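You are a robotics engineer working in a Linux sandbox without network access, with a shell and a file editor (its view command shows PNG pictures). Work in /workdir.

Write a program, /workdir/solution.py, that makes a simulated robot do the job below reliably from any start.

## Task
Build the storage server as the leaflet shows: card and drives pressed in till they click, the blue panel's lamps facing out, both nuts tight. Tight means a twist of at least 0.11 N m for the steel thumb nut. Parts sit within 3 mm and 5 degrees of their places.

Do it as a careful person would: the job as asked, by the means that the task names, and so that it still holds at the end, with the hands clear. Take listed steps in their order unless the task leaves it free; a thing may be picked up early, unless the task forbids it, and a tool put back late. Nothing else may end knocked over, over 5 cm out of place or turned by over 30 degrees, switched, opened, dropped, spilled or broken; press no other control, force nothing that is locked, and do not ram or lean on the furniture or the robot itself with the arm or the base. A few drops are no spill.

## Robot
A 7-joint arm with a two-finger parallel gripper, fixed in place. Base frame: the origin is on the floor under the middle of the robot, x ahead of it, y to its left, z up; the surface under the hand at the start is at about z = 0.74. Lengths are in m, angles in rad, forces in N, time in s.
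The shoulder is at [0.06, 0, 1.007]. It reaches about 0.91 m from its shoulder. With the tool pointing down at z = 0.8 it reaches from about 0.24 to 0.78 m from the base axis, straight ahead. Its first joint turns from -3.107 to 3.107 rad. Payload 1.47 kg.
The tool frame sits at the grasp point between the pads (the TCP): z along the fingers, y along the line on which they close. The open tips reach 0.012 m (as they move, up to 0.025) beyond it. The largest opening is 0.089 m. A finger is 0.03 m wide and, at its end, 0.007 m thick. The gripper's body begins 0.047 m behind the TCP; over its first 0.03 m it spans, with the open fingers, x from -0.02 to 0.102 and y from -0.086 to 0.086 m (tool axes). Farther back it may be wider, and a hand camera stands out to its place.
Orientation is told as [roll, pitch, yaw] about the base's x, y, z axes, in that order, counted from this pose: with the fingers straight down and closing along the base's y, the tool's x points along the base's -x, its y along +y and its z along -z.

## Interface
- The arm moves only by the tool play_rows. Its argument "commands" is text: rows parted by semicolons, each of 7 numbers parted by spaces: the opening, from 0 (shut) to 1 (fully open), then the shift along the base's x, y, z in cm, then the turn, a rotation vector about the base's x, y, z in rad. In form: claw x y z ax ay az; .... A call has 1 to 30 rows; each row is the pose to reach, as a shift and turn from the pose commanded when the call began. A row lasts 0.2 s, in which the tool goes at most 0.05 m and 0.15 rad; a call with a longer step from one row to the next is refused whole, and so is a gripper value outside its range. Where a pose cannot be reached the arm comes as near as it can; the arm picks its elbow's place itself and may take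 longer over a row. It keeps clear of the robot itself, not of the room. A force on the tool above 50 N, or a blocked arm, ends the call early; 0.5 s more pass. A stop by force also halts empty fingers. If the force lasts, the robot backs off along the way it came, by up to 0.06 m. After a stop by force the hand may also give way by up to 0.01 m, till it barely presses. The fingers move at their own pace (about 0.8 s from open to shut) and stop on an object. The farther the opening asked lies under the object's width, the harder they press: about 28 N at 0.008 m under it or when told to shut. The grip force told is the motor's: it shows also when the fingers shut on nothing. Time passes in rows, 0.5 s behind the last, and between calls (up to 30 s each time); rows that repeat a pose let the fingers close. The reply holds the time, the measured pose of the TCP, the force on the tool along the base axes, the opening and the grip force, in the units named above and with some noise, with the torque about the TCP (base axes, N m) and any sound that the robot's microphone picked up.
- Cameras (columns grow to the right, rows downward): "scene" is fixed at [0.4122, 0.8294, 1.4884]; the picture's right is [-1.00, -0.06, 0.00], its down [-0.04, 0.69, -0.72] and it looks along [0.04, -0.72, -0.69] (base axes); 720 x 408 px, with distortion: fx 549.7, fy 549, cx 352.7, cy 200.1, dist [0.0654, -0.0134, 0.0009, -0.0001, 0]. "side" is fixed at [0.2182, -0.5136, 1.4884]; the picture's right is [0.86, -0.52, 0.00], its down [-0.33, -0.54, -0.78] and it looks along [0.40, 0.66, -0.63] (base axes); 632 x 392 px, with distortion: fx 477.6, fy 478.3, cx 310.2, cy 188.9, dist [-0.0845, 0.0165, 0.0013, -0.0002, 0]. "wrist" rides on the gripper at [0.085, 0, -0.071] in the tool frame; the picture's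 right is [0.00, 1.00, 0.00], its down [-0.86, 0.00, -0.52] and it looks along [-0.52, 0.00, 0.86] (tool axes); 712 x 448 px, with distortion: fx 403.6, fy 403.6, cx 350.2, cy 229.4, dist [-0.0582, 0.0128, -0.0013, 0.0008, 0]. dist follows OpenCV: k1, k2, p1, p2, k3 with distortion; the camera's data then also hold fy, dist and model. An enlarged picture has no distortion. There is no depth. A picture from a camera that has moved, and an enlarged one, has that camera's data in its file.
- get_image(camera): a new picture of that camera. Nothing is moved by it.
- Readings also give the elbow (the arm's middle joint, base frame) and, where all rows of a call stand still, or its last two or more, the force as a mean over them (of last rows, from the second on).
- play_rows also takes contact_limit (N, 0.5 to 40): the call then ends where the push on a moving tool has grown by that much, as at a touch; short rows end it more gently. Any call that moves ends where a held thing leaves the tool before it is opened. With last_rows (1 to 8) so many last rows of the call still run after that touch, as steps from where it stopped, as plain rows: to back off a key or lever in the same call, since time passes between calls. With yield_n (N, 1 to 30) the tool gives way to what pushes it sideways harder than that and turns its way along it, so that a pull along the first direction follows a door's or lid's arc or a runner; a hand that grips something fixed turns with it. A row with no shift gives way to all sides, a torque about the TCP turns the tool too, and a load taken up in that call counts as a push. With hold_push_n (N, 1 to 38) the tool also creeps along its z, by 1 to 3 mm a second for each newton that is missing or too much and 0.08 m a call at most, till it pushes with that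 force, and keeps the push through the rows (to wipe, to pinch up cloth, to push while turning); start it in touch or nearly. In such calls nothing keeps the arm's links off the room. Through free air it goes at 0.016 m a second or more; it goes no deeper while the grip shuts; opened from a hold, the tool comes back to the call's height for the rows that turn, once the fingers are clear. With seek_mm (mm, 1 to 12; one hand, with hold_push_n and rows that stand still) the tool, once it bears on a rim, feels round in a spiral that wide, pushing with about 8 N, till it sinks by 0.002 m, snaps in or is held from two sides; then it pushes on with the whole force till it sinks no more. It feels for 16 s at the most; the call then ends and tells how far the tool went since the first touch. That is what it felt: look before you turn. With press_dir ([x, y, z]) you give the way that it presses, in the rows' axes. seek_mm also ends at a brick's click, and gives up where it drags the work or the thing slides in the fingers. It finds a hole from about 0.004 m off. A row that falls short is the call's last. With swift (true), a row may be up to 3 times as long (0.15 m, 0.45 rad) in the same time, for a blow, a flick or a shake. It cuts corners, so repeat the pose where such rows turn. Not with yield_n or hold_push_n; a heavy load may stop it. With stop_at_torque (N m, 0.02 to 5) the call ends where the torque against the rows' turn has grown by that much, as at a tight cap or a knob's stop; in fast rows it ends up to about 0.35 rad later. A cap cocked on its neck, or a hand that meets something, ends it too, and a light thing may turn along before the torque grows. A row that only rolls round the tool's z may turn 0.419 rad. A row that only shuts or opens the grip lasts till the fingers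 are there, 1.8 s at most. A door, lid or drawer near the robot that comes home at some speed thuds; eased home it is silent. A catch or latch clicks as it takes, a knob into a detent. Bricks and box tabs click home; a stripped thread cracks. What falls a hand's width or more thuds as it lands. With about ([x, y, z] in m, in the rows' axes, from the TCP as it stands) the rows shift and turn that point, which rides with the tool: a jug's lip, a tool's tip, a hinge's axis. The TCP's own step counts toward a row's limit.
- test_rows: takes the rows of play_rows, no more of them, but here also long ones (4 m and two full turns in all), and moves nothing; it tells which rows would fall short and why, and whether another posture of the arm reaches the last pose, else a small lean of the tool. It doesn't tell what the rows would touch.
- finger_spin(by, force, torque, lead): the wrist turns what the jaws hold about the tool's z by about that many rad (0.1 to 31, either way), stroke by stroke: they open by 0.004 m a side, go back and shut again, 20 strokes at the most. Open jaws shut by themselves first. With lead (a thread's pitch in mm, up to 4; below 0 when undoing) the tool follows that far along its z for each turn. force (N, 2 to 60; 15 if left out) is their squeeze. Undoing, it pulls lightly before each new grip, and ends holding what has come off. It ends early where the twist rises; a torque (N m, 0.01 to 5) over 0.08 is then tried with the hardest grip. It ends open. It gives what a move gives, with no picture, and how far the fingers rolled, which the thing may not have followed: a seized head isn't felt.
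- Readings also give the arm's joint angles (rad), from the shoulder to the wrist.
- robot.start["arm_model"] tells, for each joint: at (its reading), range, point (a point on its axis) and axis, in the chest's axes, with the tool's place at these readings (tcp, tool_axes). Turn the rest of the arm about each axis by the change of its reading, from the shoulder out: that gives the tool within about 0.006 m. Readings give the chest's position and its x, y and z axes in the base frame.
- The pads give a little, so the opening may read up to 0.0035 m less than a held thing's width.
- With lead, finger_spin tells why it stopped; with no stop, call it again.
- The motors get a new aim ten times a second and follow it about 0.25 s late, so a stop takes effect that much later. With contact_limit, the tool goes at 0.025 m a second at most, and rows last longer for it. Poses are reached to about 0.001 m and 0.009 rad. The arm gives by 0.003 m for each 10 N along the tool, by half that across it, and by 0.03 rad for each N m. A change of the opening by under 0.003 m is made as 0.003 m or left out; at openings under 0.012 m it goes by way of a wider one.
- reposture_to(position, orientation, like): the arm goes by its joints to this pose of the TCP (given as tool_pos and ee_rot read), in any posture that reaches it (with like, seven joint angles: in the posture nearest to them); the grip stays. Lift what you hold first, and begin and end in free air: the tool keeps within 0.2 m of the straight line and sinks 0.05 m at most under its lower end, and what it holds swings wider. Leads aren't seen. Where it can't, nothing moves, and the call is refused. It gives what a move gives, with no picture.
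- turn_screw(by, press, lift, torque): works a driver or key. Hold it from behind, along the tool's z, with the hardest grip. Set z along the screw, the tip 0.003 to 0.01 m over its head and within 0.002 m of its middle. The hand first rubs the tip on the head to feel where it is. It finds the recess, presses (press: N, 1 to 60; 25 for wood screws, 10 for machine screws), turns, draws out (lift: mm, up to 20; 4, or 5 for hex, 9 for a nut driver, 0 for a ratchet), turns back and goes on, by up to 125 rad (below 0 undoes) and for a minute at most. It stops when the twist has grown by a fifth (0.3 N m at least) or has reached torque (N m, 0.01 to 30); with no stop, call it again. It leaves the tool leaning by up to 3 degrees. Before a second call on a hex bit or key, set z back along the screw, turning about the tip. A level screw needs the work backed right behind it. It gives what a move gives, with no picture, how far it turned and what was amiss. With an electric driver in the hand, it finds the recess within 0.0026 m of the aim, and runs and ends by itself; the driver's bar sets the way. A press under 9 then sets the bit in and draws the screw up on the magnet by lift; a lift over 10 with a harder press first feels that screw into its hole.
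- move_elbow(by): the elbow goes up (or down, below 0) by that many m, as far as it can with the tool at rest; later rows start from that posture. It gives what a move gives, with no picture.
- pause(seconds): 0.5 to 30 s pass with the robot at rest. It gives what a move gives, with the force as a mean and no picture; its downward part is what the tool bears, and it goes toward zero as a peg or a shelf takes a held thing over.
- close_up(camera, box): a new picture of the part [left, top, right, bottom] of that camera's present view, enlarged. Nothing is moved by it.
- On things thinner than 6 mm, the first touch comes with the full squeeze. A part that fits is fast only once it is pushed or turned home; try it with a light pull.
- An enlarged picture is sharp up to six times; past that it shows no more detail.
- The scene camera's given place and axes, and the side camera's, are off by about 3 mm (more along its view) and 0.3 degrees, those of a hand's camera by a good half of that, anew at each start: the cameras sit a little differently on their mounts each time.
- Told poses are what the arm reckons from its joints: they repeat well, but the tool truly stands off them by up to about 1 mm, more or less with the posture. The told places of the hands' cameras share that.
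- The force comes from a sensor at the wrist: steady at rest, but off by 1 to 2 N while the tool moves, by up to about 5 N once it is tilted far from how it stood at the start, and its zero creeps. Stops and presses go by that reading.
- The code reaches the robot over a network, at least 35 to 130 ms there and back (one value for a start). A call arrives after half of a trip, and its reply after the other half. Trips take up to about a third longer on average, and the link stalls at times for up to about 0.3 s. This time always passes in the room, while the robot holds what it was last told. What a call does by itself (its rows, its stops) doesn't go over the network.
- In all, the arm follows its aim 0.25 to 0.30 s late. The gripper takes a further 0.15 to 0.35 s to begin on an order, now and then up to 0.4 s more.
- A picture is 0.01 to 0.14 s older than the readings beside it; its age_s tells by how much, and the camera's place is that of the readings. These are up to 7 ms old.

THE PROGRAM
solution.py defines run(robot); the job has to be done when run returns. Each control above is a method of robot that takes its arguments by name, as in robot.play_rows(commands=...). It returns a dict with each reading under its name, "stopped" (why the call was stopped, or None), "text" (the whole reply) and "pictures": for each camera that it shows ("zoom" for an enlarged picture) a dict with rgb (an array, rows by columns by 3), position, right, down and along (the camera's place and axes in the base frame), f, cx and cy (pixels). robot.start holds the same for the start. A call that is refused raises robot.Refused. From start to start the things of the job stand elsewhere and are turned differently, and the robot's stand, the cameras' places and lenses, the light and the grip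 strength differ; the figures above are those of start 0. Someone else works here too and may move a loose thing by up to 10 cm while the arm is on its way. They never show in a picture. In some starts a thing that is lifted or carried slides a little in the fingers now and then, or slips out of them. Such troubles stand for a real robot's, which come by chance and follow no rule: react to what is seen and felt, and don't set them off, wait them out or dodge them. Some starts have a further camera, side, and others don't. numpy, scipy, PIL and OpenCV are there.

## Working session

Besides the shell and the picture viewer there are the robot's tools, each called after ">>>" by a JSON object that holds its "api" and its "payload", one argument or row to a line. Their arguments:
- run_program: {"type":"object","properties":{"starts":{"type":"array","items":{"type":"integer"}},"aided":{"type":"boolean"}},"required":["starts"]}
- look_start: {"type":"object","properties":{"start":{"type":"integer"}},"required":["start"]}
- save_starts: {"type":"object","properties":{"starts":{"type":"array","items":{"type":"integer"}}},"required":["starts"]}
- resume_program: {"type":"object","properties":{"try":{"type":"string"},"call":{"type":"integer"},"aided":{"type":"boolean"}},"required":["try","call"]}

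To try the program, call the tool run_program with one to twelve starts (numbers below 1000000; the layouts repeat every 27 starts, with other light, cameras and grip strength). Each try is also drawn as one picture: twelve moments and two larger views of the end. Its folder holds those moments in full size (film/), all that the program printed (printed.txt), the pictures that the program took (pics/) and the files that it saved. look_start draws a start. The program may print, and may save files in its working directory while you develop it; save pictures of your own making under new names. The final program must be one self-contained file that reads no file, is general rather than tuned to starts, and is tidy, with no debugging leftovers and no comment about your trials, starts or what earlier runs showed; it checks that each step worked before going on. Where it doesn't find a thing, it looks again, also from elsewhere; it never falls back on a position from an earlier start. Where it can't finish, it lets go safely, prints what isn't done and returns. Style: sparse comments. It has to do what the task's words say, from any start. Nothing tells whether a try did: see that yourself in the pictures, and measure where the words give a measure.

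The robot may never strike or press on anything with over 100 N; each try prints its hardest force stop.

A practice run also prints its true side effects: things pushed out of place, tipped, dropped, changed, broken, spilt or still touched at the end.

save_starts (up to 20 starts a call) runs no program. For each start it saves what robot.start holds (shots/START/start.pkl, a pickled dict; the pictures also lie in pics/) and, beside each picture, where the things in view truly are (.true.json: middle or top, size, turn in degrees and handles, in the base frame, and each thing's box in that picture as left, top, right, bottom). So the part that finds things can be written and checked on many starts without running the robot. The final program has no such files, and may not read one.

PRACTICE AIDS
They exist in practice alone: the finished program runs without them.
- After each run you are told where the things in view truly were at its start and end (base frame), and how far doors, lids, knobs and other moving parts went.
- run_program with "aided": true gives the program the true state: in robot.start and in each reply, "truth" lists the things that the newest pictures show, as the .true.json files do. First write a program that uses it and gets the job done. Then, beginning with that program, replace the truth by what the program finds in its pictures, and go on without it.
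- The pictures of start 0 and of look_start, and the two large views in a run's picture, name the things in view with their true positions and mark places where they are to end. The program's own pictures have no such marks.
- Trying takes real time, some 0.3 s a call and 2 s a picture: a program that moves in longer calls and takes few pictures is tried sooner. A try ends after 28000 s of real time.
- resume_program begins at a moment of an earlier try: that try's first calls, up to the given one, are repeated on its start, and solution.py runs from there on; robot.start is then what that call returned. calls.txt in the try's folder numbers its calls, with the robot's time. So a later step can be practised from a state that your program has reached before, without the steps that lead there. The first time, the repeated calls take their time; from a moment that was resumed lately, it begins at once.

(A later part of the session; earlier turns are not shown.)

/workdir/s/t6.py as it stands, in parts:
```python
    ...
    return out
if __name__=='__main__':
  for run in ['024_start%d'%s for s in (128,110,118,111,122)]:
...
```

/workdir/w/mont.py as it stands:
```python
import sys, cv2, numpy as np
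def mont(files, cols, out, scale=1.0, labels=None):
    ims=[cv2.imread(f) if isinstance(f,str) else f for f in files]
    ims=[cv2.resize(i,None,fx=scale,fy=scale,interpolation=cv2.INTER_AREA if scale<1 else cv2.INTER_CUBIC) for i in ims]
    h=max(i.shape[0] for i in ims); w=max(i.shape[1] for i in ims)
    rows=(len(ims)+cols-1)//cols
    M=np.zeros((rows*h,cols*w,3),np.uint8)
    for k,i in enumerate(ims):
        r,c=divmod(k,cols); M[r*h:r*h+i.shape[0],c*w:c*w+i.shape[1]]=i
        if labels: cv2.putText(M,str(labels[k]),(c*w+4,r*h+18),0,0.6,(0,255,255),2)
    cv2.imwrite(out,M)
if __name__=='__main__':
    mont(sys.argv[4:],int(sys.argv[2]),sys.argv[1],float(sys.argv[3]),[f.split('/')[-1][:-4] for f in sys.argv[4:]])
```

```bash
cd /workdir/s; cat g_build.py
```

```text
# ---------------------------------------------------------------- the job

SURVEY = [[(400, -22), (620, -32), (620, 0), (620, 32), (400, 22)],
          [(720, 16), (720, -16), (560, -58), (400, 0), (560, 58)],
          [(500, 90), (500, 125), (500, -90), (500, -125)]]
SURE = {'drive rack': 0.34, 'panel rack': 0.38, 'frame': 0.36, 'lid': 0.4, 'comb': 0.45, 'nut': 0.42}
NUDGES = [(0, 0), (0, 0), (1.3, 0), (-1.3, 0), (0, 1.2), (0, -1.2), (1.3, 1.2), (-1.3, -1.2), (1.3, -1.2), (-1.3, 1.2), (2.6, 0), (-2.6, 0)]
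NEAR = (20, 20, 0.7, 0.003, 0.003, 0.2)


class Builder:
    def __init__(self, robot):
        self.robot, self.arm = robot, Arm(robot)
        self.bench, self.mount = 740.0, np.zeros(6)
        self.roots, self.held, self.grip, self.origins = [], None, None, {}
        self.frame = self.floorplan = None
        scene = robot.start['pictures']['scene']
        eye, along = 1000 * np.array(scene['position']), np.array(scene['along'])
        self.heading = bearing(eye + along * (self.bench - eye[2]) / along[2])

    def things(self, but=None):
        return [t for root in self.roots for t in root.family() if t is not but]

    def loose(self):
        return [t for t in self.roots if t.kind in ('lid', 'comb', 'nut')]

    def holders(self):
        return [t for t in self.roots if t.kind in ('frame', 'drive rack', 'panel rack')]

    # moving

    def move(self, T):
        """False if the hand met something on the way."""
        tip = inv(self.grip)[:3, 3] if self.held else (0, 0, 25)
        arrived = self.arm.travel(T, self.bench + 175, tip)
        self.check_hold()
        if not arrived and norm(self.arm.at[:3, 3] - T[:3, 3]) > 2:
            DEBUG('## move stopped', self.arm.at[:3, 3].round(), T[:3, 3].round())
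            self.arm.line(raised(self.arm.aim, 6))
            return False
        return True

    def straighten(self, always=False):
        """With an empty hand: brings the elbow back up if it has wandered off."""
        arm = self.arm
        if always or abs(arm.reply['joint angles'][2]) > 0.5:
            p = arm.aim[:3, 3]
            p = polar(np.clip(radius(p), 400, 560), bearing(p), max(p[2], self.bench + 290))
            T = pose(*p, bearing(p) + np.clip(tilt_and_spin(arm.aim)[1], 0.6, 2 * np.pi - 0.6)) @ DOWN
            if always:
                arm.line(pose(*(p - arm.aim[:3, 3])) @ arm.aim)
                T = pose(*polar(450, self.heading, p[2]), self.heading + np.pi) @ DOWN
            else:
                self.move(T)
            try:
                arm.unfold(T)
            except self.robot.Refused:
                pass

    def check_hold(self):
        if self.held and self.arm.width < 0.45 * GRIPS[self.held.kind][0]:
            thing, self.held = self.held, None
            thing.T = self.arm.at @ inv(self.grip)
            raise Dropped(thing)

    def touch(self, T, top):
        """Feels with the shut fingertips, from above T, for a surface expected at the height top; returns its height."""
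        arm, tip = self.arm, fingertip(0)
        T = raised(T, top + tip - T[2, 3])
        arm.line(raised(T, 16), contact_limit=8)
        arm.grip(0)
        arm.line(raised(T, -5), step=2.5, contact_limit=3)
        return arm.at[2, 3] - tip

    # looking

    def view(self):
        reply = self.robot.get_image(camera='wrist')
        view = View(reply['pictures']['wrist'], self.arm.width)
        if self.held:
            self.held.T = self.arm.at @ inv(self.grip)
            for box in self.held.shape.boxes:
                view.blank(view.clear, self.held.T, box + [(0, 0, -8), (0, 0, 0)], 1.5)
        view.T = view.told @ twist(self.mount)
        return view

    def overhead(self, r, az, height=490):
        """A view straight down from that place."""
        if not self.held:
            self.arm.opening = 89
        T = turn(0.543 * outward(az)) @ pose(yaw=az + np.pi) @ DOWN
        self.move(pose(*polar(r, az, self.bench + height)) @ T @ pose(*-CAMERA[:3, 3]))
        return self.view()

    def search(self, thing, views, centre, half):
        others = [t for t in self.things() if t not in thing.family()]
        before = thing.T
        if thing.kind == 'nut':
            found = nut_candidates(views, others, centre, half, self.bench)
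            DEBUG('nuts', [(round(float(m), 2), T[:2, 3].round()) for m, T in found[:3]])
            match, thing.T = found[0] if found else (0, before)
        else:
            match = find_oblong(thing, views, others, centre, half, self.bench)
        if match < SURE[thing.kind]:
            thing.T = before
        return match >= SURE[thing.kind]

    def survey(self):
        missing = [make(kind, pose()) for kind in ('drive rack', 'panel rack', 'lid', 'frame', 'comb', 'nut', 'nut')]
        views, centre = [], polar(520, self.heading, self.bench)
        for number, places in enumerate(SURVEY):
            views += [self.overhead(r, self.heading + rad(az)) for r, az in places]
            for thing in list(missing):
                if self.search(thing, views, centre, 600 + 300 * (number == 2)):
                    missing.remove(thing)
                    self.roots.append(thing)
            if not missing or (number and all(t.kind == 'nut' for t in missing)):
                break
        else:
            raise Trouble('the %s is not to be found' % missing[0].kind)
        self.frame = next(t for t in self.roots if t.kind == 'frame')
        self.floorplan = Floorplan(views, self.things(), self.frame.T[:3, 3] * (0.85, 0.85, 1), self.bench)

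    def find_again(self, thing):
        """Looks for a thing that isn't where it was: first from above its old place, then from all round."""
        print('looking for the', thing.kind)
        p, views = thing.T[:3, 3], []
        r, az = np.clip(radius(p), 380, 720), bearing(p)
        rounds = [([(r - 40, az)], p, 260), ([(r, az - 0.17), (r, az + 0.17)], p, 300)]
        rounds += [([(r, self.heading + rad(az)) for r, az in places], polar(520, self.heading, 0), 600) for places in SURVEY[:2]]
        for places, centre, half in rounds:
            views += [self.overhead(*place) for place in places]
            if self.search(thing, views, centre, half):
                DEBUG('found again', thing.kind, (thing.T[:3, 3] - p).round())
                return
        raise Trouble('the %s is not to be found' % thing.kind)

    def level(self, thing, point):
        """Stands the thing flat on the bench, with that point of it staying where it was seen."""
        T = pose(z=self.bench, yaw=yaw_of(thing.T))
        thing.T = pose(*(apply(thing.T, point) - apply(T, point))[:2]) @ T

    def sight(self, root, point, view=None):
        """Measures from where the hand is how the thing stands; False if it isn't there."""
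        view, before = view or self.view(), root.T
        small = root.kind in ('nut', 'comb', 'lid')
        match = fit(view, root, self.things(self.held), 8, 0 if root.kind == 'nut' else 0.06, ON_BENCH if small else NEAR)
        DEBUG('  sight', root.kind, round(match, 2), (root.T[:3, 3] - before[:3, 3]).round(1), (1e3 * rotvec(inv(before) @ root.T)).round())
        if match < 0.22:
            root.T = before
            return False
        self.level(root, point)
        return True

    def calibrate(self):
        """Finds the hand camera's true place and the bench's true height."""
        arm, frame = self.arm, self.frame
        for _ in range(3):
            p = apply(frame.T, (0, 0, 220))
            T = leaned(pose(*p, bearing(p) + np.pi) @ DOWN, p, 12)
            self.move(T)
            if self.sight(frame, (0, 0, 60)):
                break
            self.find_again(frame)
        views = []
        for spin in (-2.1, 0, 2.1):
            try:
                arm.unfold(T @ pose(yaw=spin))
            except self.robot.Refused:
                self.move(T @ pose(yaw=spin))
            views.append(self.view())
        self.mount = calibrate(views, frame, self.things(), self.mount)
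        post = min((apply(frame.T, (x, -y, POST_TOP)) for x, y in STUDS), key=radius)
        T = pose(*post, bearing(post) + np.pi) @ DOWN
        arm.opening = 12
        self.move(raised(T, 60))
        rise = self.touch(T, post[2]) - post[2]
        arm.line(raised(arm.aim, 20))
        DEBUG('bench rise', rise)
        self.bench += rise
        for root in self.roots:
            self.level(root, (0, 0, 0))
        self.mount = calibrate(views, frame, self.things(), self.mount)
        self.level(frame, (0, 0, 60))
        self.origins = {holder: holder.T[:3, 3] for holder in self.holders()}

    # gripping

    def take_hold(self, thing, choose, width=None, depth=None):
        """Shuts the fingers on the thing, with the grip that choose gives for where it turns out to be."""
        arm, root = self.arm, thing.holder or thing
        width, depth = width or GRIPS[thing.kind][0], depth or GRIPS[thing.kind][1]
        self.straighten()
        for _ in range(6):
            grip = choose()
            T = thing.T @ grip
            arm.opening = min(89, width + 14)
            above = backed(T, depth + 30)
            arrived = self.move(leaned(above, above[:3, 3]))
            if not self.sight(root, apply(inv(root.T) @ T, (0, 0, 20))):
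                self.find_again(root)
                continue
            if not arrived or norm((thing.T @ grip - T)[:3, 3]) > 6:
                continue
            T = thing.T @ grip
            arm.line(backed(T, depth + 3))
            there = arm.line(backed(T, 2), step=5, contact_limit=6)
            if there:
                arm.settle(T)
                arm.grip(0)
                DEBUG(' grip', thing.kind, round(arm.width, 1), arm.reply['grasp_force'], (inv(T) @ arm.at)[:3, 3].round(1), (1e3 * rotvec(inv(T) @ arm.at)).round(), arm.force, 'slack', round(slack(T)), np.round(arm.reply['joint angles'], 2)[[2, 6]])
                if -min(3.6, 0.55 * width) < arm.width - width < 2.5:
                    error = inv(T) @ arm.at
                    return grip @ twist([error[0, 3], 0, error[2, 3], 0, rotvec(error)[1], 0])
                arm.grip(min(89, width + 14))
            print('missed the', thing.kind)
            arm.line(backed(arm.aim, depth + 5))
        raise Trouble('the %s cannot be gripped' % thing.kind)

    def pick(self, thing, choose):
        self.grip = self.take_hold(thing, choose)
        if thing.holder:
            thing.attach(None, thing.T)
        else:
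            self.roots.remove(thing)
        self.held = thing
        self.arm.line(raised(self.arm.aim, 22), step=8)
        self.check_hold()

    def let_go(self, kind):
        arm, (width, depth) = self.arm, GRIPS[kind]
        self.held = None
        arm.grip(max(width + (4 if kind == 'drive' else 5.5), 12.5))
        arm.line(backed(arm.aim, depth + 4), step=12)

    def park(self, thing, keep_off):
        """Sets a loose thing down on a free spot, where it is easy to take from above."""
        arm, others = self.arm, self.things(thing)
        opening = GRIPS[thing.kind][0] + 14

        def choose():
            if thing.kind == 'nut':
                return nut_grips(thing, others)[0][1]
            return min((upright(thing.kind, yaw=yaw) for yaw in (0, np.pi)), key=lambda g: awkwardness(thing.T @ g, opening, others))

        spots = self.floorplan.spots(thing, [t for t in self.roots if t is not thing], keep_off)
        if not spots:
            raise Trouble('there is no room for the %s' % thing.kind)
        self.pick(thing, choose)
        options = []
        for rank, spot in enumerate(spots[:400:5]):
            for yaw in rad(np.arange(0, 360, 45 if thing.kind == 'nut' else 180)):
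                T = spot @ pose(yaw=yaw)
                options.append((awkwardness(T @ self.grip, opening, others) + rank / 10, T))
            if min(cost for cost, _ in options) < 4 + rank / 10:
                break
        spot = min(options, key=lambda option: option[0])[1]
        DEBUG('park', thing.kind, spot[:2, 3].round())
        self.move(raised(spot @ self.grip, 25))
        arm.line(raised(spot @ self.grip, -3), step=4, contact_limit=3)
        self.check_hold()
        self.let_go(thing.kind)
        thing.T = spot
        self.roots.append(thing)

    # sliding the holders into reach

    def fingertips(self, holder):
        """The highest points, in the holder's axes, at which the fingertips will have to stand upright."""
        if holder is not self.frame:
            return [apply(t.local, (0, 0, t.shape.size[2] + 3)) for t in holder.parts]
        return [apply(s.at(s.mouth + HOVER), (s.off_centre, 0, SHAPES[s.kind].size[2] - GRIPS[s.kind][1]))
                for s in SLOTS[len(holder.parts):]]

    def plan_shifts(self):
        """For each holder: its slide, the loose things in the way, and the spots that it slides over."""
        plans, keep_off = {}, False
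        for holder in sorted(self.holders(), key=lambda t: t is self.frame):
            tips = self.fingertips(holder)
            if tips:
                fixed = [t for t in self.holders() if t is not holder]
                shift, blockers = self.floorplan.shift(holder, tips, fixed, self.loose(), keep_off)
                plans[holder] = shift, blockers, self.floorplan.cover(holder, 4, shift)
                keep_off = keep_off | plans[holder][2]
        return plans, keep_off

    def in_reach(self, holder, margin=4):
        return all(slack(pose(*(p + 25 * UP)) @ DOWN) > margin for p in apply(holder.T, np.reshape(self.fingertips(holder), (-1, 3))))

    def bring_into_reach(self, holder):
        for _ in range(8):
            if self.in_reach(holder):
                return
            p = holder.T[:3, 3]
            view = self.overhead(radius(p) - 130, bearing(p), 430)
            for thing in self.loose():
                if view.shows(view.project(thing.T[:3, 3])) and norm(thing.T[:2, 3] - p[:2]) < 260:
                    if not self.sight(thing, (0, 0, 0), view):
                        self.find_again(thing)
            plans, keep_off = self.plan_shifts()
            shift, blockers, _ = plans[holder]
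            for thing in blockers:
                self.park(thing, keep_off)
            self.slide(holder, holder.T[:3, 3] + shift)
        raise Trouble('the %s stays out of reach' % holder.kind)

    def slide(self, holder, goal):
        """Slides a holder over the bench, by its drive bays, its lid's handle or the nearest part in it."""
        arm = self.arm
        if holder.parts:
            handles = [t for t in holder.parts if t.kind in ('drive', 'lid') or 'panel' in t.kind]
            if holder is self.frame:
                handles = [t for t in handles if t.kind == 'lid'] or handles
            if not handles:
                raise Trouble('the %s cannot be slid' % holder.kind)
            handle = min(handles, key=lambda t: radius(t.T[:3, 3]))
            width, depth = GRIPS[handle.kind][0], 20 if handle.kind == 'lid' else 28
            grips = [upright(handle.kind, yaw=yaw, depth=depth) for yaw in (0, np.pi)]
        else:
            handle, width, depth = holder, 76.9, 21
            grips = [pose(0, -6, 52.4 - depth + fingertip(width), yaw) @ DOWN for yaw in (0, np.pi)]
        others = self.things(handle)
        self.take_hold(handle, lambda: min(grips, key=lambda g: awkwardness(handle.T @ g, width + 12, others)), width, depth)
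        start, shift = arm.at, (goal - holder.T[:3, 3]) * (1, 1, 0)
        if norm(shift) < 190:
            arm.line(pose(*shift * (1 + (4 if holder is self.frame else 1) / norm(shift))) @ arm.aim, step=4, contact_limit=28 if holder is self.frame else 12)
            DEBUG('slid', holder.kind, shift.round(), (arm.at - start)[:3, 3].round(1), arm.force)
            arm.relax()
        holder.T = pose(*(arm.at - start)[:2, 3]) @ holder.T
        arm.grip(min(89, width + 12))
        arm.line(raised(arm.aim, depth + 4), step=12)

    def slide_back(self, holder):
        """Leaves a holder that was pulled far near its old place again."""
        away = (holder.T[:3, 3] - self.origins[holder]) * (1, 1, 0)
        if 44 < norm(away) < 190:
            self.slide(holder, self.origins[holder] + away * 40 / norm(away))

    # fitting the parts

    def next_part(self, slot):
        stock = [t for t in self.things() if t.kind == slot.kind and t.holder is not self.frame]
        if not stock:
            stock = [Thing(slot.kind, self.frame.T)]
            self.find_again(stock[0])
            self.roots.append(stock[0])
        return (max if slot.kind == 'side panel' else min)(stock, key=lambda t: radius(t.T[:3, 3]))

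    def fetch(self, part, slot):
        """Picks the part up; afterwards its own axes are those of the slot."""
        if part.kind == 'nut':
            for _ in range(3):
                if abs(nut_grips(part, self.things(part))[0][1][2, 2]) > 0.999:
                    break
                self.park(part, False)
            self.pick(part, lambda: nut_grips(part, self.things(part), (0,))[0][1])
            there = self.frame.T @ slot.at(slot.mouth)
            self.grip = pose(yaw=bearing(there[:3, 3]) + np.pi - yaw_of(there @ self.grip)) @ self.grip
            return
        width, chosen = GRIPS[part.kind][0], []

        def choose():
            others, options = self.things(part), []
            for flip, yaw in itertools.product((0, np.pi) if part.kind in EITHER_WAY else (0,), (0, np.pi)):
                grip = upright(part.kind, slot.off_centre, yaw)
                cost = awkwardness(part.T @ pose(yaw=flip) @ grip, width + 14, others)
                cost += awkwardness(self.frame.T @ slot.at(slot.seat) @ grip, width + 6, others)
                options.append((cost, flip, pose(yaw=flip) @ grip))
            chosen[:] = min(options, key=lambda option: option[0])
            DEBUG(' costs', [round(o[0]) for o in options])
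            return chosen[2]

        self.pick(part, choose)
        self.grip = pose(yaw=-chosen[1]) @ self.grip

    def sight_frame(self, slot):
        before = self.frame.T
        found = self.sight(self.frame, (slot.x, slot.y, slot.mouth))
        # the lid, which has some play, hides most of the frame
        if slot.kind == 'nut' and norm((self.frame.T - before)[:3] @ (slot.x, slot.y, 0, 1)) < 2.5:
            self.frame.T = before
        return found

    def hover(self, slot):
        """Brings the held part over its slot, and measures the frame from there."""
        arm, frame, low = self.arm, self.frame, slot.mouth + HOVER
        for _ in range(4):
            T = frame.T @ slot.at(max(low, 155 if low < 120 else 139)) @ self.grip
            self.move(leaned(T, apply(T, inv(self.grip)[:3, 3]), 3))
            if slot.kind != 'lid' and not self.sight_frame(slot):
                self.find_again(frame)
                continue
            if low < 120:
                arm.line(frame.T @ slot.at(self.height()) @ self.grip)
                if not arm.line(frame.T @ slot.at(low) @ self.grip, step=5, rest=1, contact_limit=5):
                    arm.line(raised(arm.aim, 8), rest=1)
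                self.check_hold()
                self.sight_frame(slot)
            return
        raise Trouble('the frame cannot be made out')

    def height(self):
        """Of the held part's underside, if it hasn't slid in the fingers."""
        return (self.arm.at @ inv(self.grip))[2, 3] - self.bench

    def lower(self, slot, nudge):
        """Lowers the held part into its slot; False if it sticks at the mouth."""
        arm, start = self.arm, self.height()
        end = max(slot.seat - 3, slot.lowest - SHAPES[slot.kind].size[2] + GRIPS[slot.kind][1])
        T = self.frame.T @ slot.at(start) @ pose(*nudge) @ self.grip
        T = arm.settle(T, inv(self.grip)[:3, 3]) @ T
        DEBUG('  settled', (arm.at - T)[:3, 3].round(1), (1e3 * rotvec(arm.at @ inv(T))).round(), np.round(arm.reply['joint angles'], 2)[[2, 6]], round(slack(arm.at)))
        for tries in range(6):
            before = self.height()
            if arm.line(raised(T, end - start), step=2.5, contact_limit=6 if tries else 4) or self.height() > before - 1.2:
                break
            DEBUG('   stop', round(self.height(), 1))
        self.check_hold()
        DEBUG('  lowered', slot.kind, round(self.height(), 1), 'seat', slot.seat, 'end', end, arm.force)
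        if slot.kind == 'card':
            return arm.press(22) or self.height() < slot.seat + 1.5
        if slot.kind == 'nut':
            return self.height() < slot.mouth - 2 or self.feel_for_stud()
        return self.height() < max(slot.mouth - 4, end + 1)

    def feel_for_stud(self):
        arm = self.arm
        arm.play([arm.aim] * 3, hold_push_n=8, seek_mm=3)
        found = 'it sank' in arm.text
        self.check_hold()
        arm.relax()
        DEBUG('  sought', found, round(self.height(), 1))
        return found

    def insert(self, slot):
        heights = []
        for nudge in NUDGES:
            if self.lower(slot, nudge):
                return
            print('the', slot.kind, 'sticks; trying again')
            heights.append(self.height())
            self.arm.line(raised(self.arm.aim, 8), rest=1)
            if slot.kind != 'lid':
                self.sight_frame(slot)
        # a part that has slid down in the fingers comes to rest early
        if np.ptp(heights) > 2.5 or min(heights) > slot.seat + GRIPS[slot.kind][1]:
            raise Trouble('the %s does not go into its place' % slot.kind)
        self.lower(slot, (0, 0))

    def seat(self, slot):
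        """Lets go of the part, feels how high it stands and presses it home."""
        arm, grip = self.arm, self.grip
        self.let_go(slot.kind)
        top = self.bench + slot.seat + SHAPES[slot.kind].size[2]
        T = self.frame.T @ slot.at(slot.seat) @ pose(y=4 * (slot.kind == 'card')) @ grip
        proud = self.touch(T, top) - top
        DEBUG('  proud', round(proud, 1))
        if slot.kind == 'drive':
            clicked = arm.press(38)
            proud = arm.at[2, 3] - fingertip(0) - top
            DEBUG('  proud', round(proud, 1), clicked)
            proud = 0 if clicked else max(proud, 2)
        elif proud > 1.2:
            arm.press(14)
            proud = arm.at[2, 3] - fingertip(0) - top
            DEBUG('  proud', round(proud, 1))
        arm.line(raised(arm.aim, 15))
        return abs(proud) < 1.8

    def tighten(self, slot):
        arm, start = self.arm, self.arm.at[2, 3]
        self.held, tight = None, False
        for _ in range(7):
            arm.read(self.robot.finger_spin(by=25, lead=0.8, torque=0.18))
            DEBUG('  spin', round(start - arm.at[2, 3], 1), arm.text.split('\n')[-3:])
            tight = 'rose to the torque' in arm.text
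            if tight or 'hold nothing' in arm.text:
                break
        arm.aim, arm.opening = arm.at, max(arm.width, 26)
        arm.line(raised(arm.aim, 20), step=10)
        top = self.bench + slot.seat + SHAPES['nut'].size[2]
        proud = self.touch(arm.aim, top) - top
        DEBUG('  proud', round(proud, 1))
        arm.line(raised(arm.aim, 20))
        return tight and abs(proud) < 1.8

    def install(self, slot):
        part = self.next_part(slot)
        if part.holder:
            if part.kind == 'card' or len(part.holder.parts) == 1:
                self.slide_back(part.holder)
            self.bring_into_reach(part.holder)
        self.fetch(part, slot)
        self.hover(slot)
        self.insert(slot)
        seated = self.tighten(slot) if slot.kind == 'nut' else self.seat(slot)
        part.attach(self.frame, slot.at(slot.seat))
        if not seated:
            raise Trouble('the %s is not fully home' % slot.kind)

    def build(self):
        self.straighten(always=True)
        self.survey()
        self.calibrate()
        self.bring_into_reach(self.frame)
        self.fit_all()

    def fit_all(self):
        for slot in SLOTS[len(self.frame.parts):]:
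            DEBUG_SAVE(self, slot)
            self.install(slot)
        self.slide_back(self.frame)

    def withdraw(self):
        arm = self.arm
        if self.held:
            arm.line(raised(arm.aim, -200), step=5, contact_limit=4)
            self.let_go(self.held.kind)
        p = polar(450, bearing(arm.aim[:3, 3]), self.bench + 330)
        self.move(pose(*p, bearing(p) + np.pi) @ DOWN)


def run(robot):
    builder = Builder(robot)
    try:
        builder.build()
        print('the server is built')
    except (Trouble, robot.Refused) as trouble:
        done = len(builder.frame.parts) if builder.frame else 0
        print('stopped:', trouble, '- not done:', ', '.join(slot.kind for slot in SLOTS[done:]) or 'the last step')
    builder.withdraw()
    DEBUG_END(builder)
```

View /workdir/start0/pics/000_scene.png

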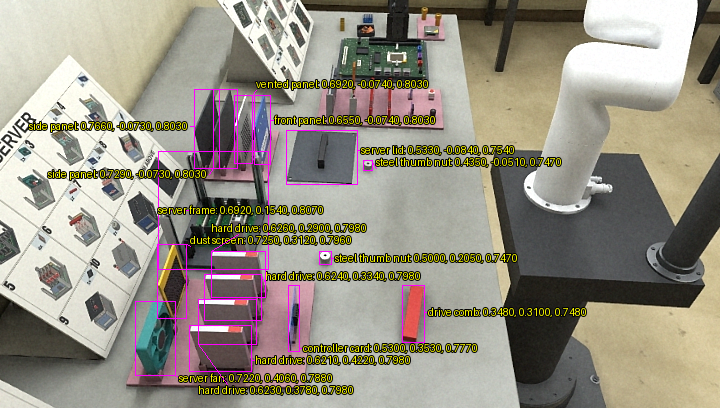

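```bash
cd /workdir/s; sed -i "s/^if __name__=='__main__':/if 1:/" t6.py; python3 t6.py; ls ../runs/024_start110 ../runs/024_start110/film; tail -40 ../runs/024_start110/debug.txt
```

```text
024_start128
   3 drive rack 0.4 cam side 1.0 [1.18 0.02] [ nan 0.21] [ 0.32 -0.08] [-0.05   nan]
   4 drive rack 0.39 cam side 1.0 [1.42 0.19] [ nan 0.41] [ 0.63 -0.12]
   4 frame 0.47 cam side 1.0 [ nan 0.16]
   5 drive rack 0.42 cam side 1.0 [1.29 0.57] [ nan 0.29]
   5 frame 0.46 cam side 1.0 [ 0.14 -0.05] [ nan 0.17]
   6 drive rack 0.43 cam side 1.0 [3.94 2.55]
   6 frame 0.45 cam side 1.0 [-0.06 -0.02] [0.53 0.1 ] [ nan 0.17]
   7 frame 0.45 cam side -1.0 [-0.08  0.01] [-0.06 -0.  ] [ 1.04 -0.34] [nan nan]
024_start110
   3 drive rack 0.45 cam side 1.0 [0.94 0.2 ] [ nan 0.56] [0.63 0.11] [0.43  nan]
   4 drive rack 0.46 cam side 1.0 [0.92 0.33] [ nan 0.53] [0.67 0.06]
   4 frame 0.5 cam side 1.0 [ nan 0.19]
   5 drive rack 0.47 cam side 1.0 [0.82 0.08] [ nan 0.15]
   5 frame 0.48 cam side 1.0 [0.06 0.16] [ nan 0.29]
   6 drive rack 0.51 cam side 1.0 [ 0.25 -0.32]
   6 frame 0.45 cam side 1.0 [0.03 0.11] [0.48 0.23] [ nan 0.29]
   7 frame 0.49 cam side -1.0 [0.08 0.08] [ 0.03 -0.05] [ 1.06 -0.3 ] [nan nan]
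024_start118
   3 drive rack 0.44 cam side 1.0 [1.1  0.73] [ nan 0.62] [0.5  0.03] [0.05  nan]
   4 drive rack 0.47 cam side 1.0 [1.18 0.05] [nan 0.7] [0.66 0.05]
   4 frame 0.52 cam side 1.0 [ nan 0.09]
   5 drive rack 0.49 cam side 1.0 [1.39 0.05] [ nan 0.37]
   5 frame 0.51 cam side 1.0 [ 0.25 -0.06] [ nan 0.16]
   6 drive rack 0.51 cam side 1.0 [ 0.15 -0.46]
   6 frame 0.49 cam side 1.0 [0.   0.05] [0.37 0.06] [ nan 0.18]
   7 frame 0.5 cam side -1.0 [ 0.05 -0.03] [ 0.09 -0.08] [ 1.05 -0.7 ] [nan nan]
024_start111
   3 drive rack 0.46 cam side 1.0 [ 0.47 -0.29] [ nan 0.49] [0.63 0.16] [0.47  nan]
   4 drive rack 0.47 cam side 1.0 [ 0.85 -0.13] [ nan 0.39] [0.6  0.27]
   4 frame 0.48 cam side 1.0 [  nan -0.04]
   5 drive rack 0.47 cam side 1.0 [ 0.72 -0.26] [nan 0.2]
   5 frame 0.47 cam side 1.0 [ 0.05 -0.12] [  nan -0.09]
   6 drive rack 0.49 cam side 1.0 [ 0.47 -0.63]
   6 frame 0.43 cam side 1.0 [0.18 0.05] [ nan 0.18] [ nan 0.14]
   7 frame 0.47 cam side -1.0 [ 0.05 -0.1 ] [ 0.08 -0.08] [nan nan] [nan nan]
024_start122
   3 drive rack 0.44 cam side 1.0 [1.3  0.54] [ nan 0.55] [ 0.4  -0.17] [0.04  nan]
   4 drive rack 0.46 cam side 1.0 [1.44 1.  ] [ nan 0.49] [0.66 0.1 ]
   4 frame 0.49 cam side 1.0 [ nan 0.14]
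   5 drive rack 0.49 cam side 1.0 [1.03 0.55] [ nan 0.21]
   5 frame 0.47 cam side 1.0 [0.21 0.03] [ nan 0.15]
   6 drive rack 0.5 cam side 1.0 [ 0.14 -0.87]
   6 frame 0.47 cam side 1.0 [ 0.08 -0.16] [0.49 0.13] [nan 0.3]
   7 frame 0.47 cam side 1.0 [0.14 0.08] [0.14 0.02] [-1.88  0.52] [nan nan]
../runs/024_start110:
calls.txt
debug.txt
film
film.png
pics
printed.txt
solution.py
state00.pkl
state01.pkl
state02.pkl
state03.pkl
state04.pkl
state05.pkl
state06.pkl
state07.pkl
state08.pkl
state09.pkl
state10.pkl
state11.pkl
state12.pkl
state13.pkl
state14.pkl

../runs/024_start110/film:
00_0s.png
01_52s.png
02_95s.png
03_123s.png
04_174s.png
05_218s.png
06_311s.png
07_389s.png
08_534s.png
09_663s.png
10_926s.png
11_991s.png
  settled [ 0.6 -0.5  0.1] [-1. -5. -1.] [-0.22  0.31] 94
   stop 11.9
  lowered side panel 11.9 seat 12 end 9 [-1.5 -0.8  3.9]
  proud 0.6
== lid 678.8
 costs [6, 3, 6, 3]
  sight lid 0.58 [-0.5  0.1 -0. ] [ 0. -0. -2.]
 grip lid 13.7 22.4 [ 0.2  0.  -0. ] [ 1. -0. -2.] [ 0.2 -0.7  0. ] slack 233 [-0.11 -1.68]
  settled [-0.1  0.2 -0.8] [0. 2. 3.] [-0.13  0.43] 112
   stop 123.8
  lowered lid 123.8 seat 124.3 end 121.3 [1.4 0.  2.5]
  proud 0.6
== nut 718.4
  sight nut 0.63 [-3.5 -1.2  0. ] [-0.  0.  0.]
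 grip nut 18.0 22.9 [-0.2 -0.2 -0.2] [-2.  0. -0.] [ 0.1 -0.5  0.2] slack 301 [-0.12  0.56]
  sight frame 0.39 [-0.2 -0.7 -0.8] [ 1. -0. -1.]
  settled [-0.1  0.3  0.1] [-2. -1. -2.] [-0.05 -0.01] 147
   stop 134.8
  lowered nut 134.8 seat 127.0 end 124.0 [ 0.2 -0.9  0.4]
   !! 748.0 ['the tool went since the first touch: [0.0003, -0.001, -0.0055]', 'stopped in row 3: it sank and bears again, or is held from two sides; the commanded pose is now the measured one'] [532. 280. 896.] w 16.299999999999997
  sought True 129.4
  spin 3.1 ['chest axes: [[1.0, 0.0, 0.0], [0.0, 1.0, 0.0], [0.0, 0.0, 1.0]]', 'fingers rolled: 19.024', 'strokes: 7']
  spin 3.8 ['chest axes: [[1.0, 0.0, 0.0], [0.0, 1.0, 0.0], [0.0, 0.0, 1.0]]', 'fingers rolled: 15.708', 'strokes: 6']
  spin 3.6 ['fingers rolled: 3.194', 'strokes: 4', 'stopped: the twist at the wrist rose to the torque asked for']
  proud 0.4
== nut 915.3
## move stopped [749. 216. 844.] [748. 216. 797.]
  sight nut 0.4 [-0.1  2.   0. ] [-0. -0. -0.]
## move stopped [749. 218. 844.] [748. 218. 797.]
  sight nut 0.36 [-0. -0.  0.] [ 0. -0. -0.]
## move stopped [748. 218. 844.] [748. 218. 797.]
  sight nut 0.4 [0.  0.4 0. ] [ 0. -0.  0.]
## move stopped [749. 218. 844.] [748. 219. 797.]
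  sight nut 0.42 [ 0.2 -0.   0. ] [-0. -0.  0.]
## move stopped [749. 218. 844.] [748. 219. 797.]
  sight nut 0.41 [ 0.  -0.7 -0. ] [-0. -0. -0.]
## move stopped [749. 218. 844.] [748. 218. 797.]
  sight nut 0.4 [-0.1  0.2  0. ] [-0. -0.  0.]
## stopped: the nut cannot be gripped - not done: nut
## END 14 991.3
```

```bash
cd /workdir; ls runs/024_start110/pics | tail -4; python3 w/mont.py w/m.png 2 1.0 runs/024_start110/film/10_926s.png runs/024_start110/film/11_991s.png $(ls runs/024_start110/pics/*_wrist.png | tail -1) runs/024_start110/pics/000_scene.png; grep -n "" runs/024_start110/calls.txt | tail -12 | cut -c1-200; cat w/lay.py | head -30
```

```text
471_wrist.json
471_wrist.png
476_wrist.json
476_wrist.png
416:416 962.8 s play_rows
417:417 963.6 s play_rows
418:418 963.6 s get_image
419:419 969.3 s play_rows
420:420 973.9 s play_rows
421:421 974.7 s play_rows
422:422 974.7 s get_image
423:423 980.1 s play_rows
424:424 984.8 s play_rows
425:425 985.6 s play_rows
426:426 985.6 s get_image
427:427 991.3 s play_rows
import json,glob,pickle,numpy as np
def rz(a): c,s=np.cos(a),np.sin(a); return np.array([[c,-s],[s,c]])
def things(s):
    out=[]
    for f in sorted(glob.glob(f'/workdir/shots/{s}/pics/*.true.json')):
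        d=json.load(open(f)); d=d if isinstance(d,list) else d['things']
        for t in d:
            if not any(t['name']==o['name'] and np.allclose(t['centre'],o['centre'],atol=0.004) for o in out): out.append(t)
    return out
def rmax(z): return 0.076+np.sqrt(0.645**2-(z+0.247-1.007)**2)
def rad(p): return np.hypot(p[0]-0.06,p[1])
if __name__=='__main__':
  for s in range(27):
    T=things(s); g=lambda n:[t for t in T if t['name']==n]
    o='%2d'%s
    for n,lab in (('server fan','fan'),('dust screen','scr'),('hard drive','drv'),('front panel','fr'),('vented panel','ve'),('side panel','side'),('server lid','lid'),('drive comb','comb'),('steel thumb nut','nut')):
        v=[(rad(t['centre'])-rmax(t['foot_top_z'][1]+0.013))*1000 for t in g(n)]
        v=sorted(v)[::-1][:2 if lab=='side' else 1]
        o+=' %s %s'%(lab,','.join('%4d'%x if x>-15 else '   .' for x in v))
    F=g('server frame')
    if F:
        F=F[0]; c=np.array(F['centre'][:2]); R=rz(np.radians(F['yaw']))
        pan=max(rad(c+R@p) for p in ((0,.078),(0,-.078),(.06,0),(-.06,0)))-rmax(0.992)
        nut=max(rad(c+R@p) for p in ((.06,.078),(-.06,-.078)))-rmax(0.91)
        o+=' | F %.3f %.3f %4d az %4d pan %4d nut %4d'%(*c,F['yaw'],np.degrees(np.arctan2(c[1],c[0]-.06)),pan*1000,nut*1000)
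    print(o)
```

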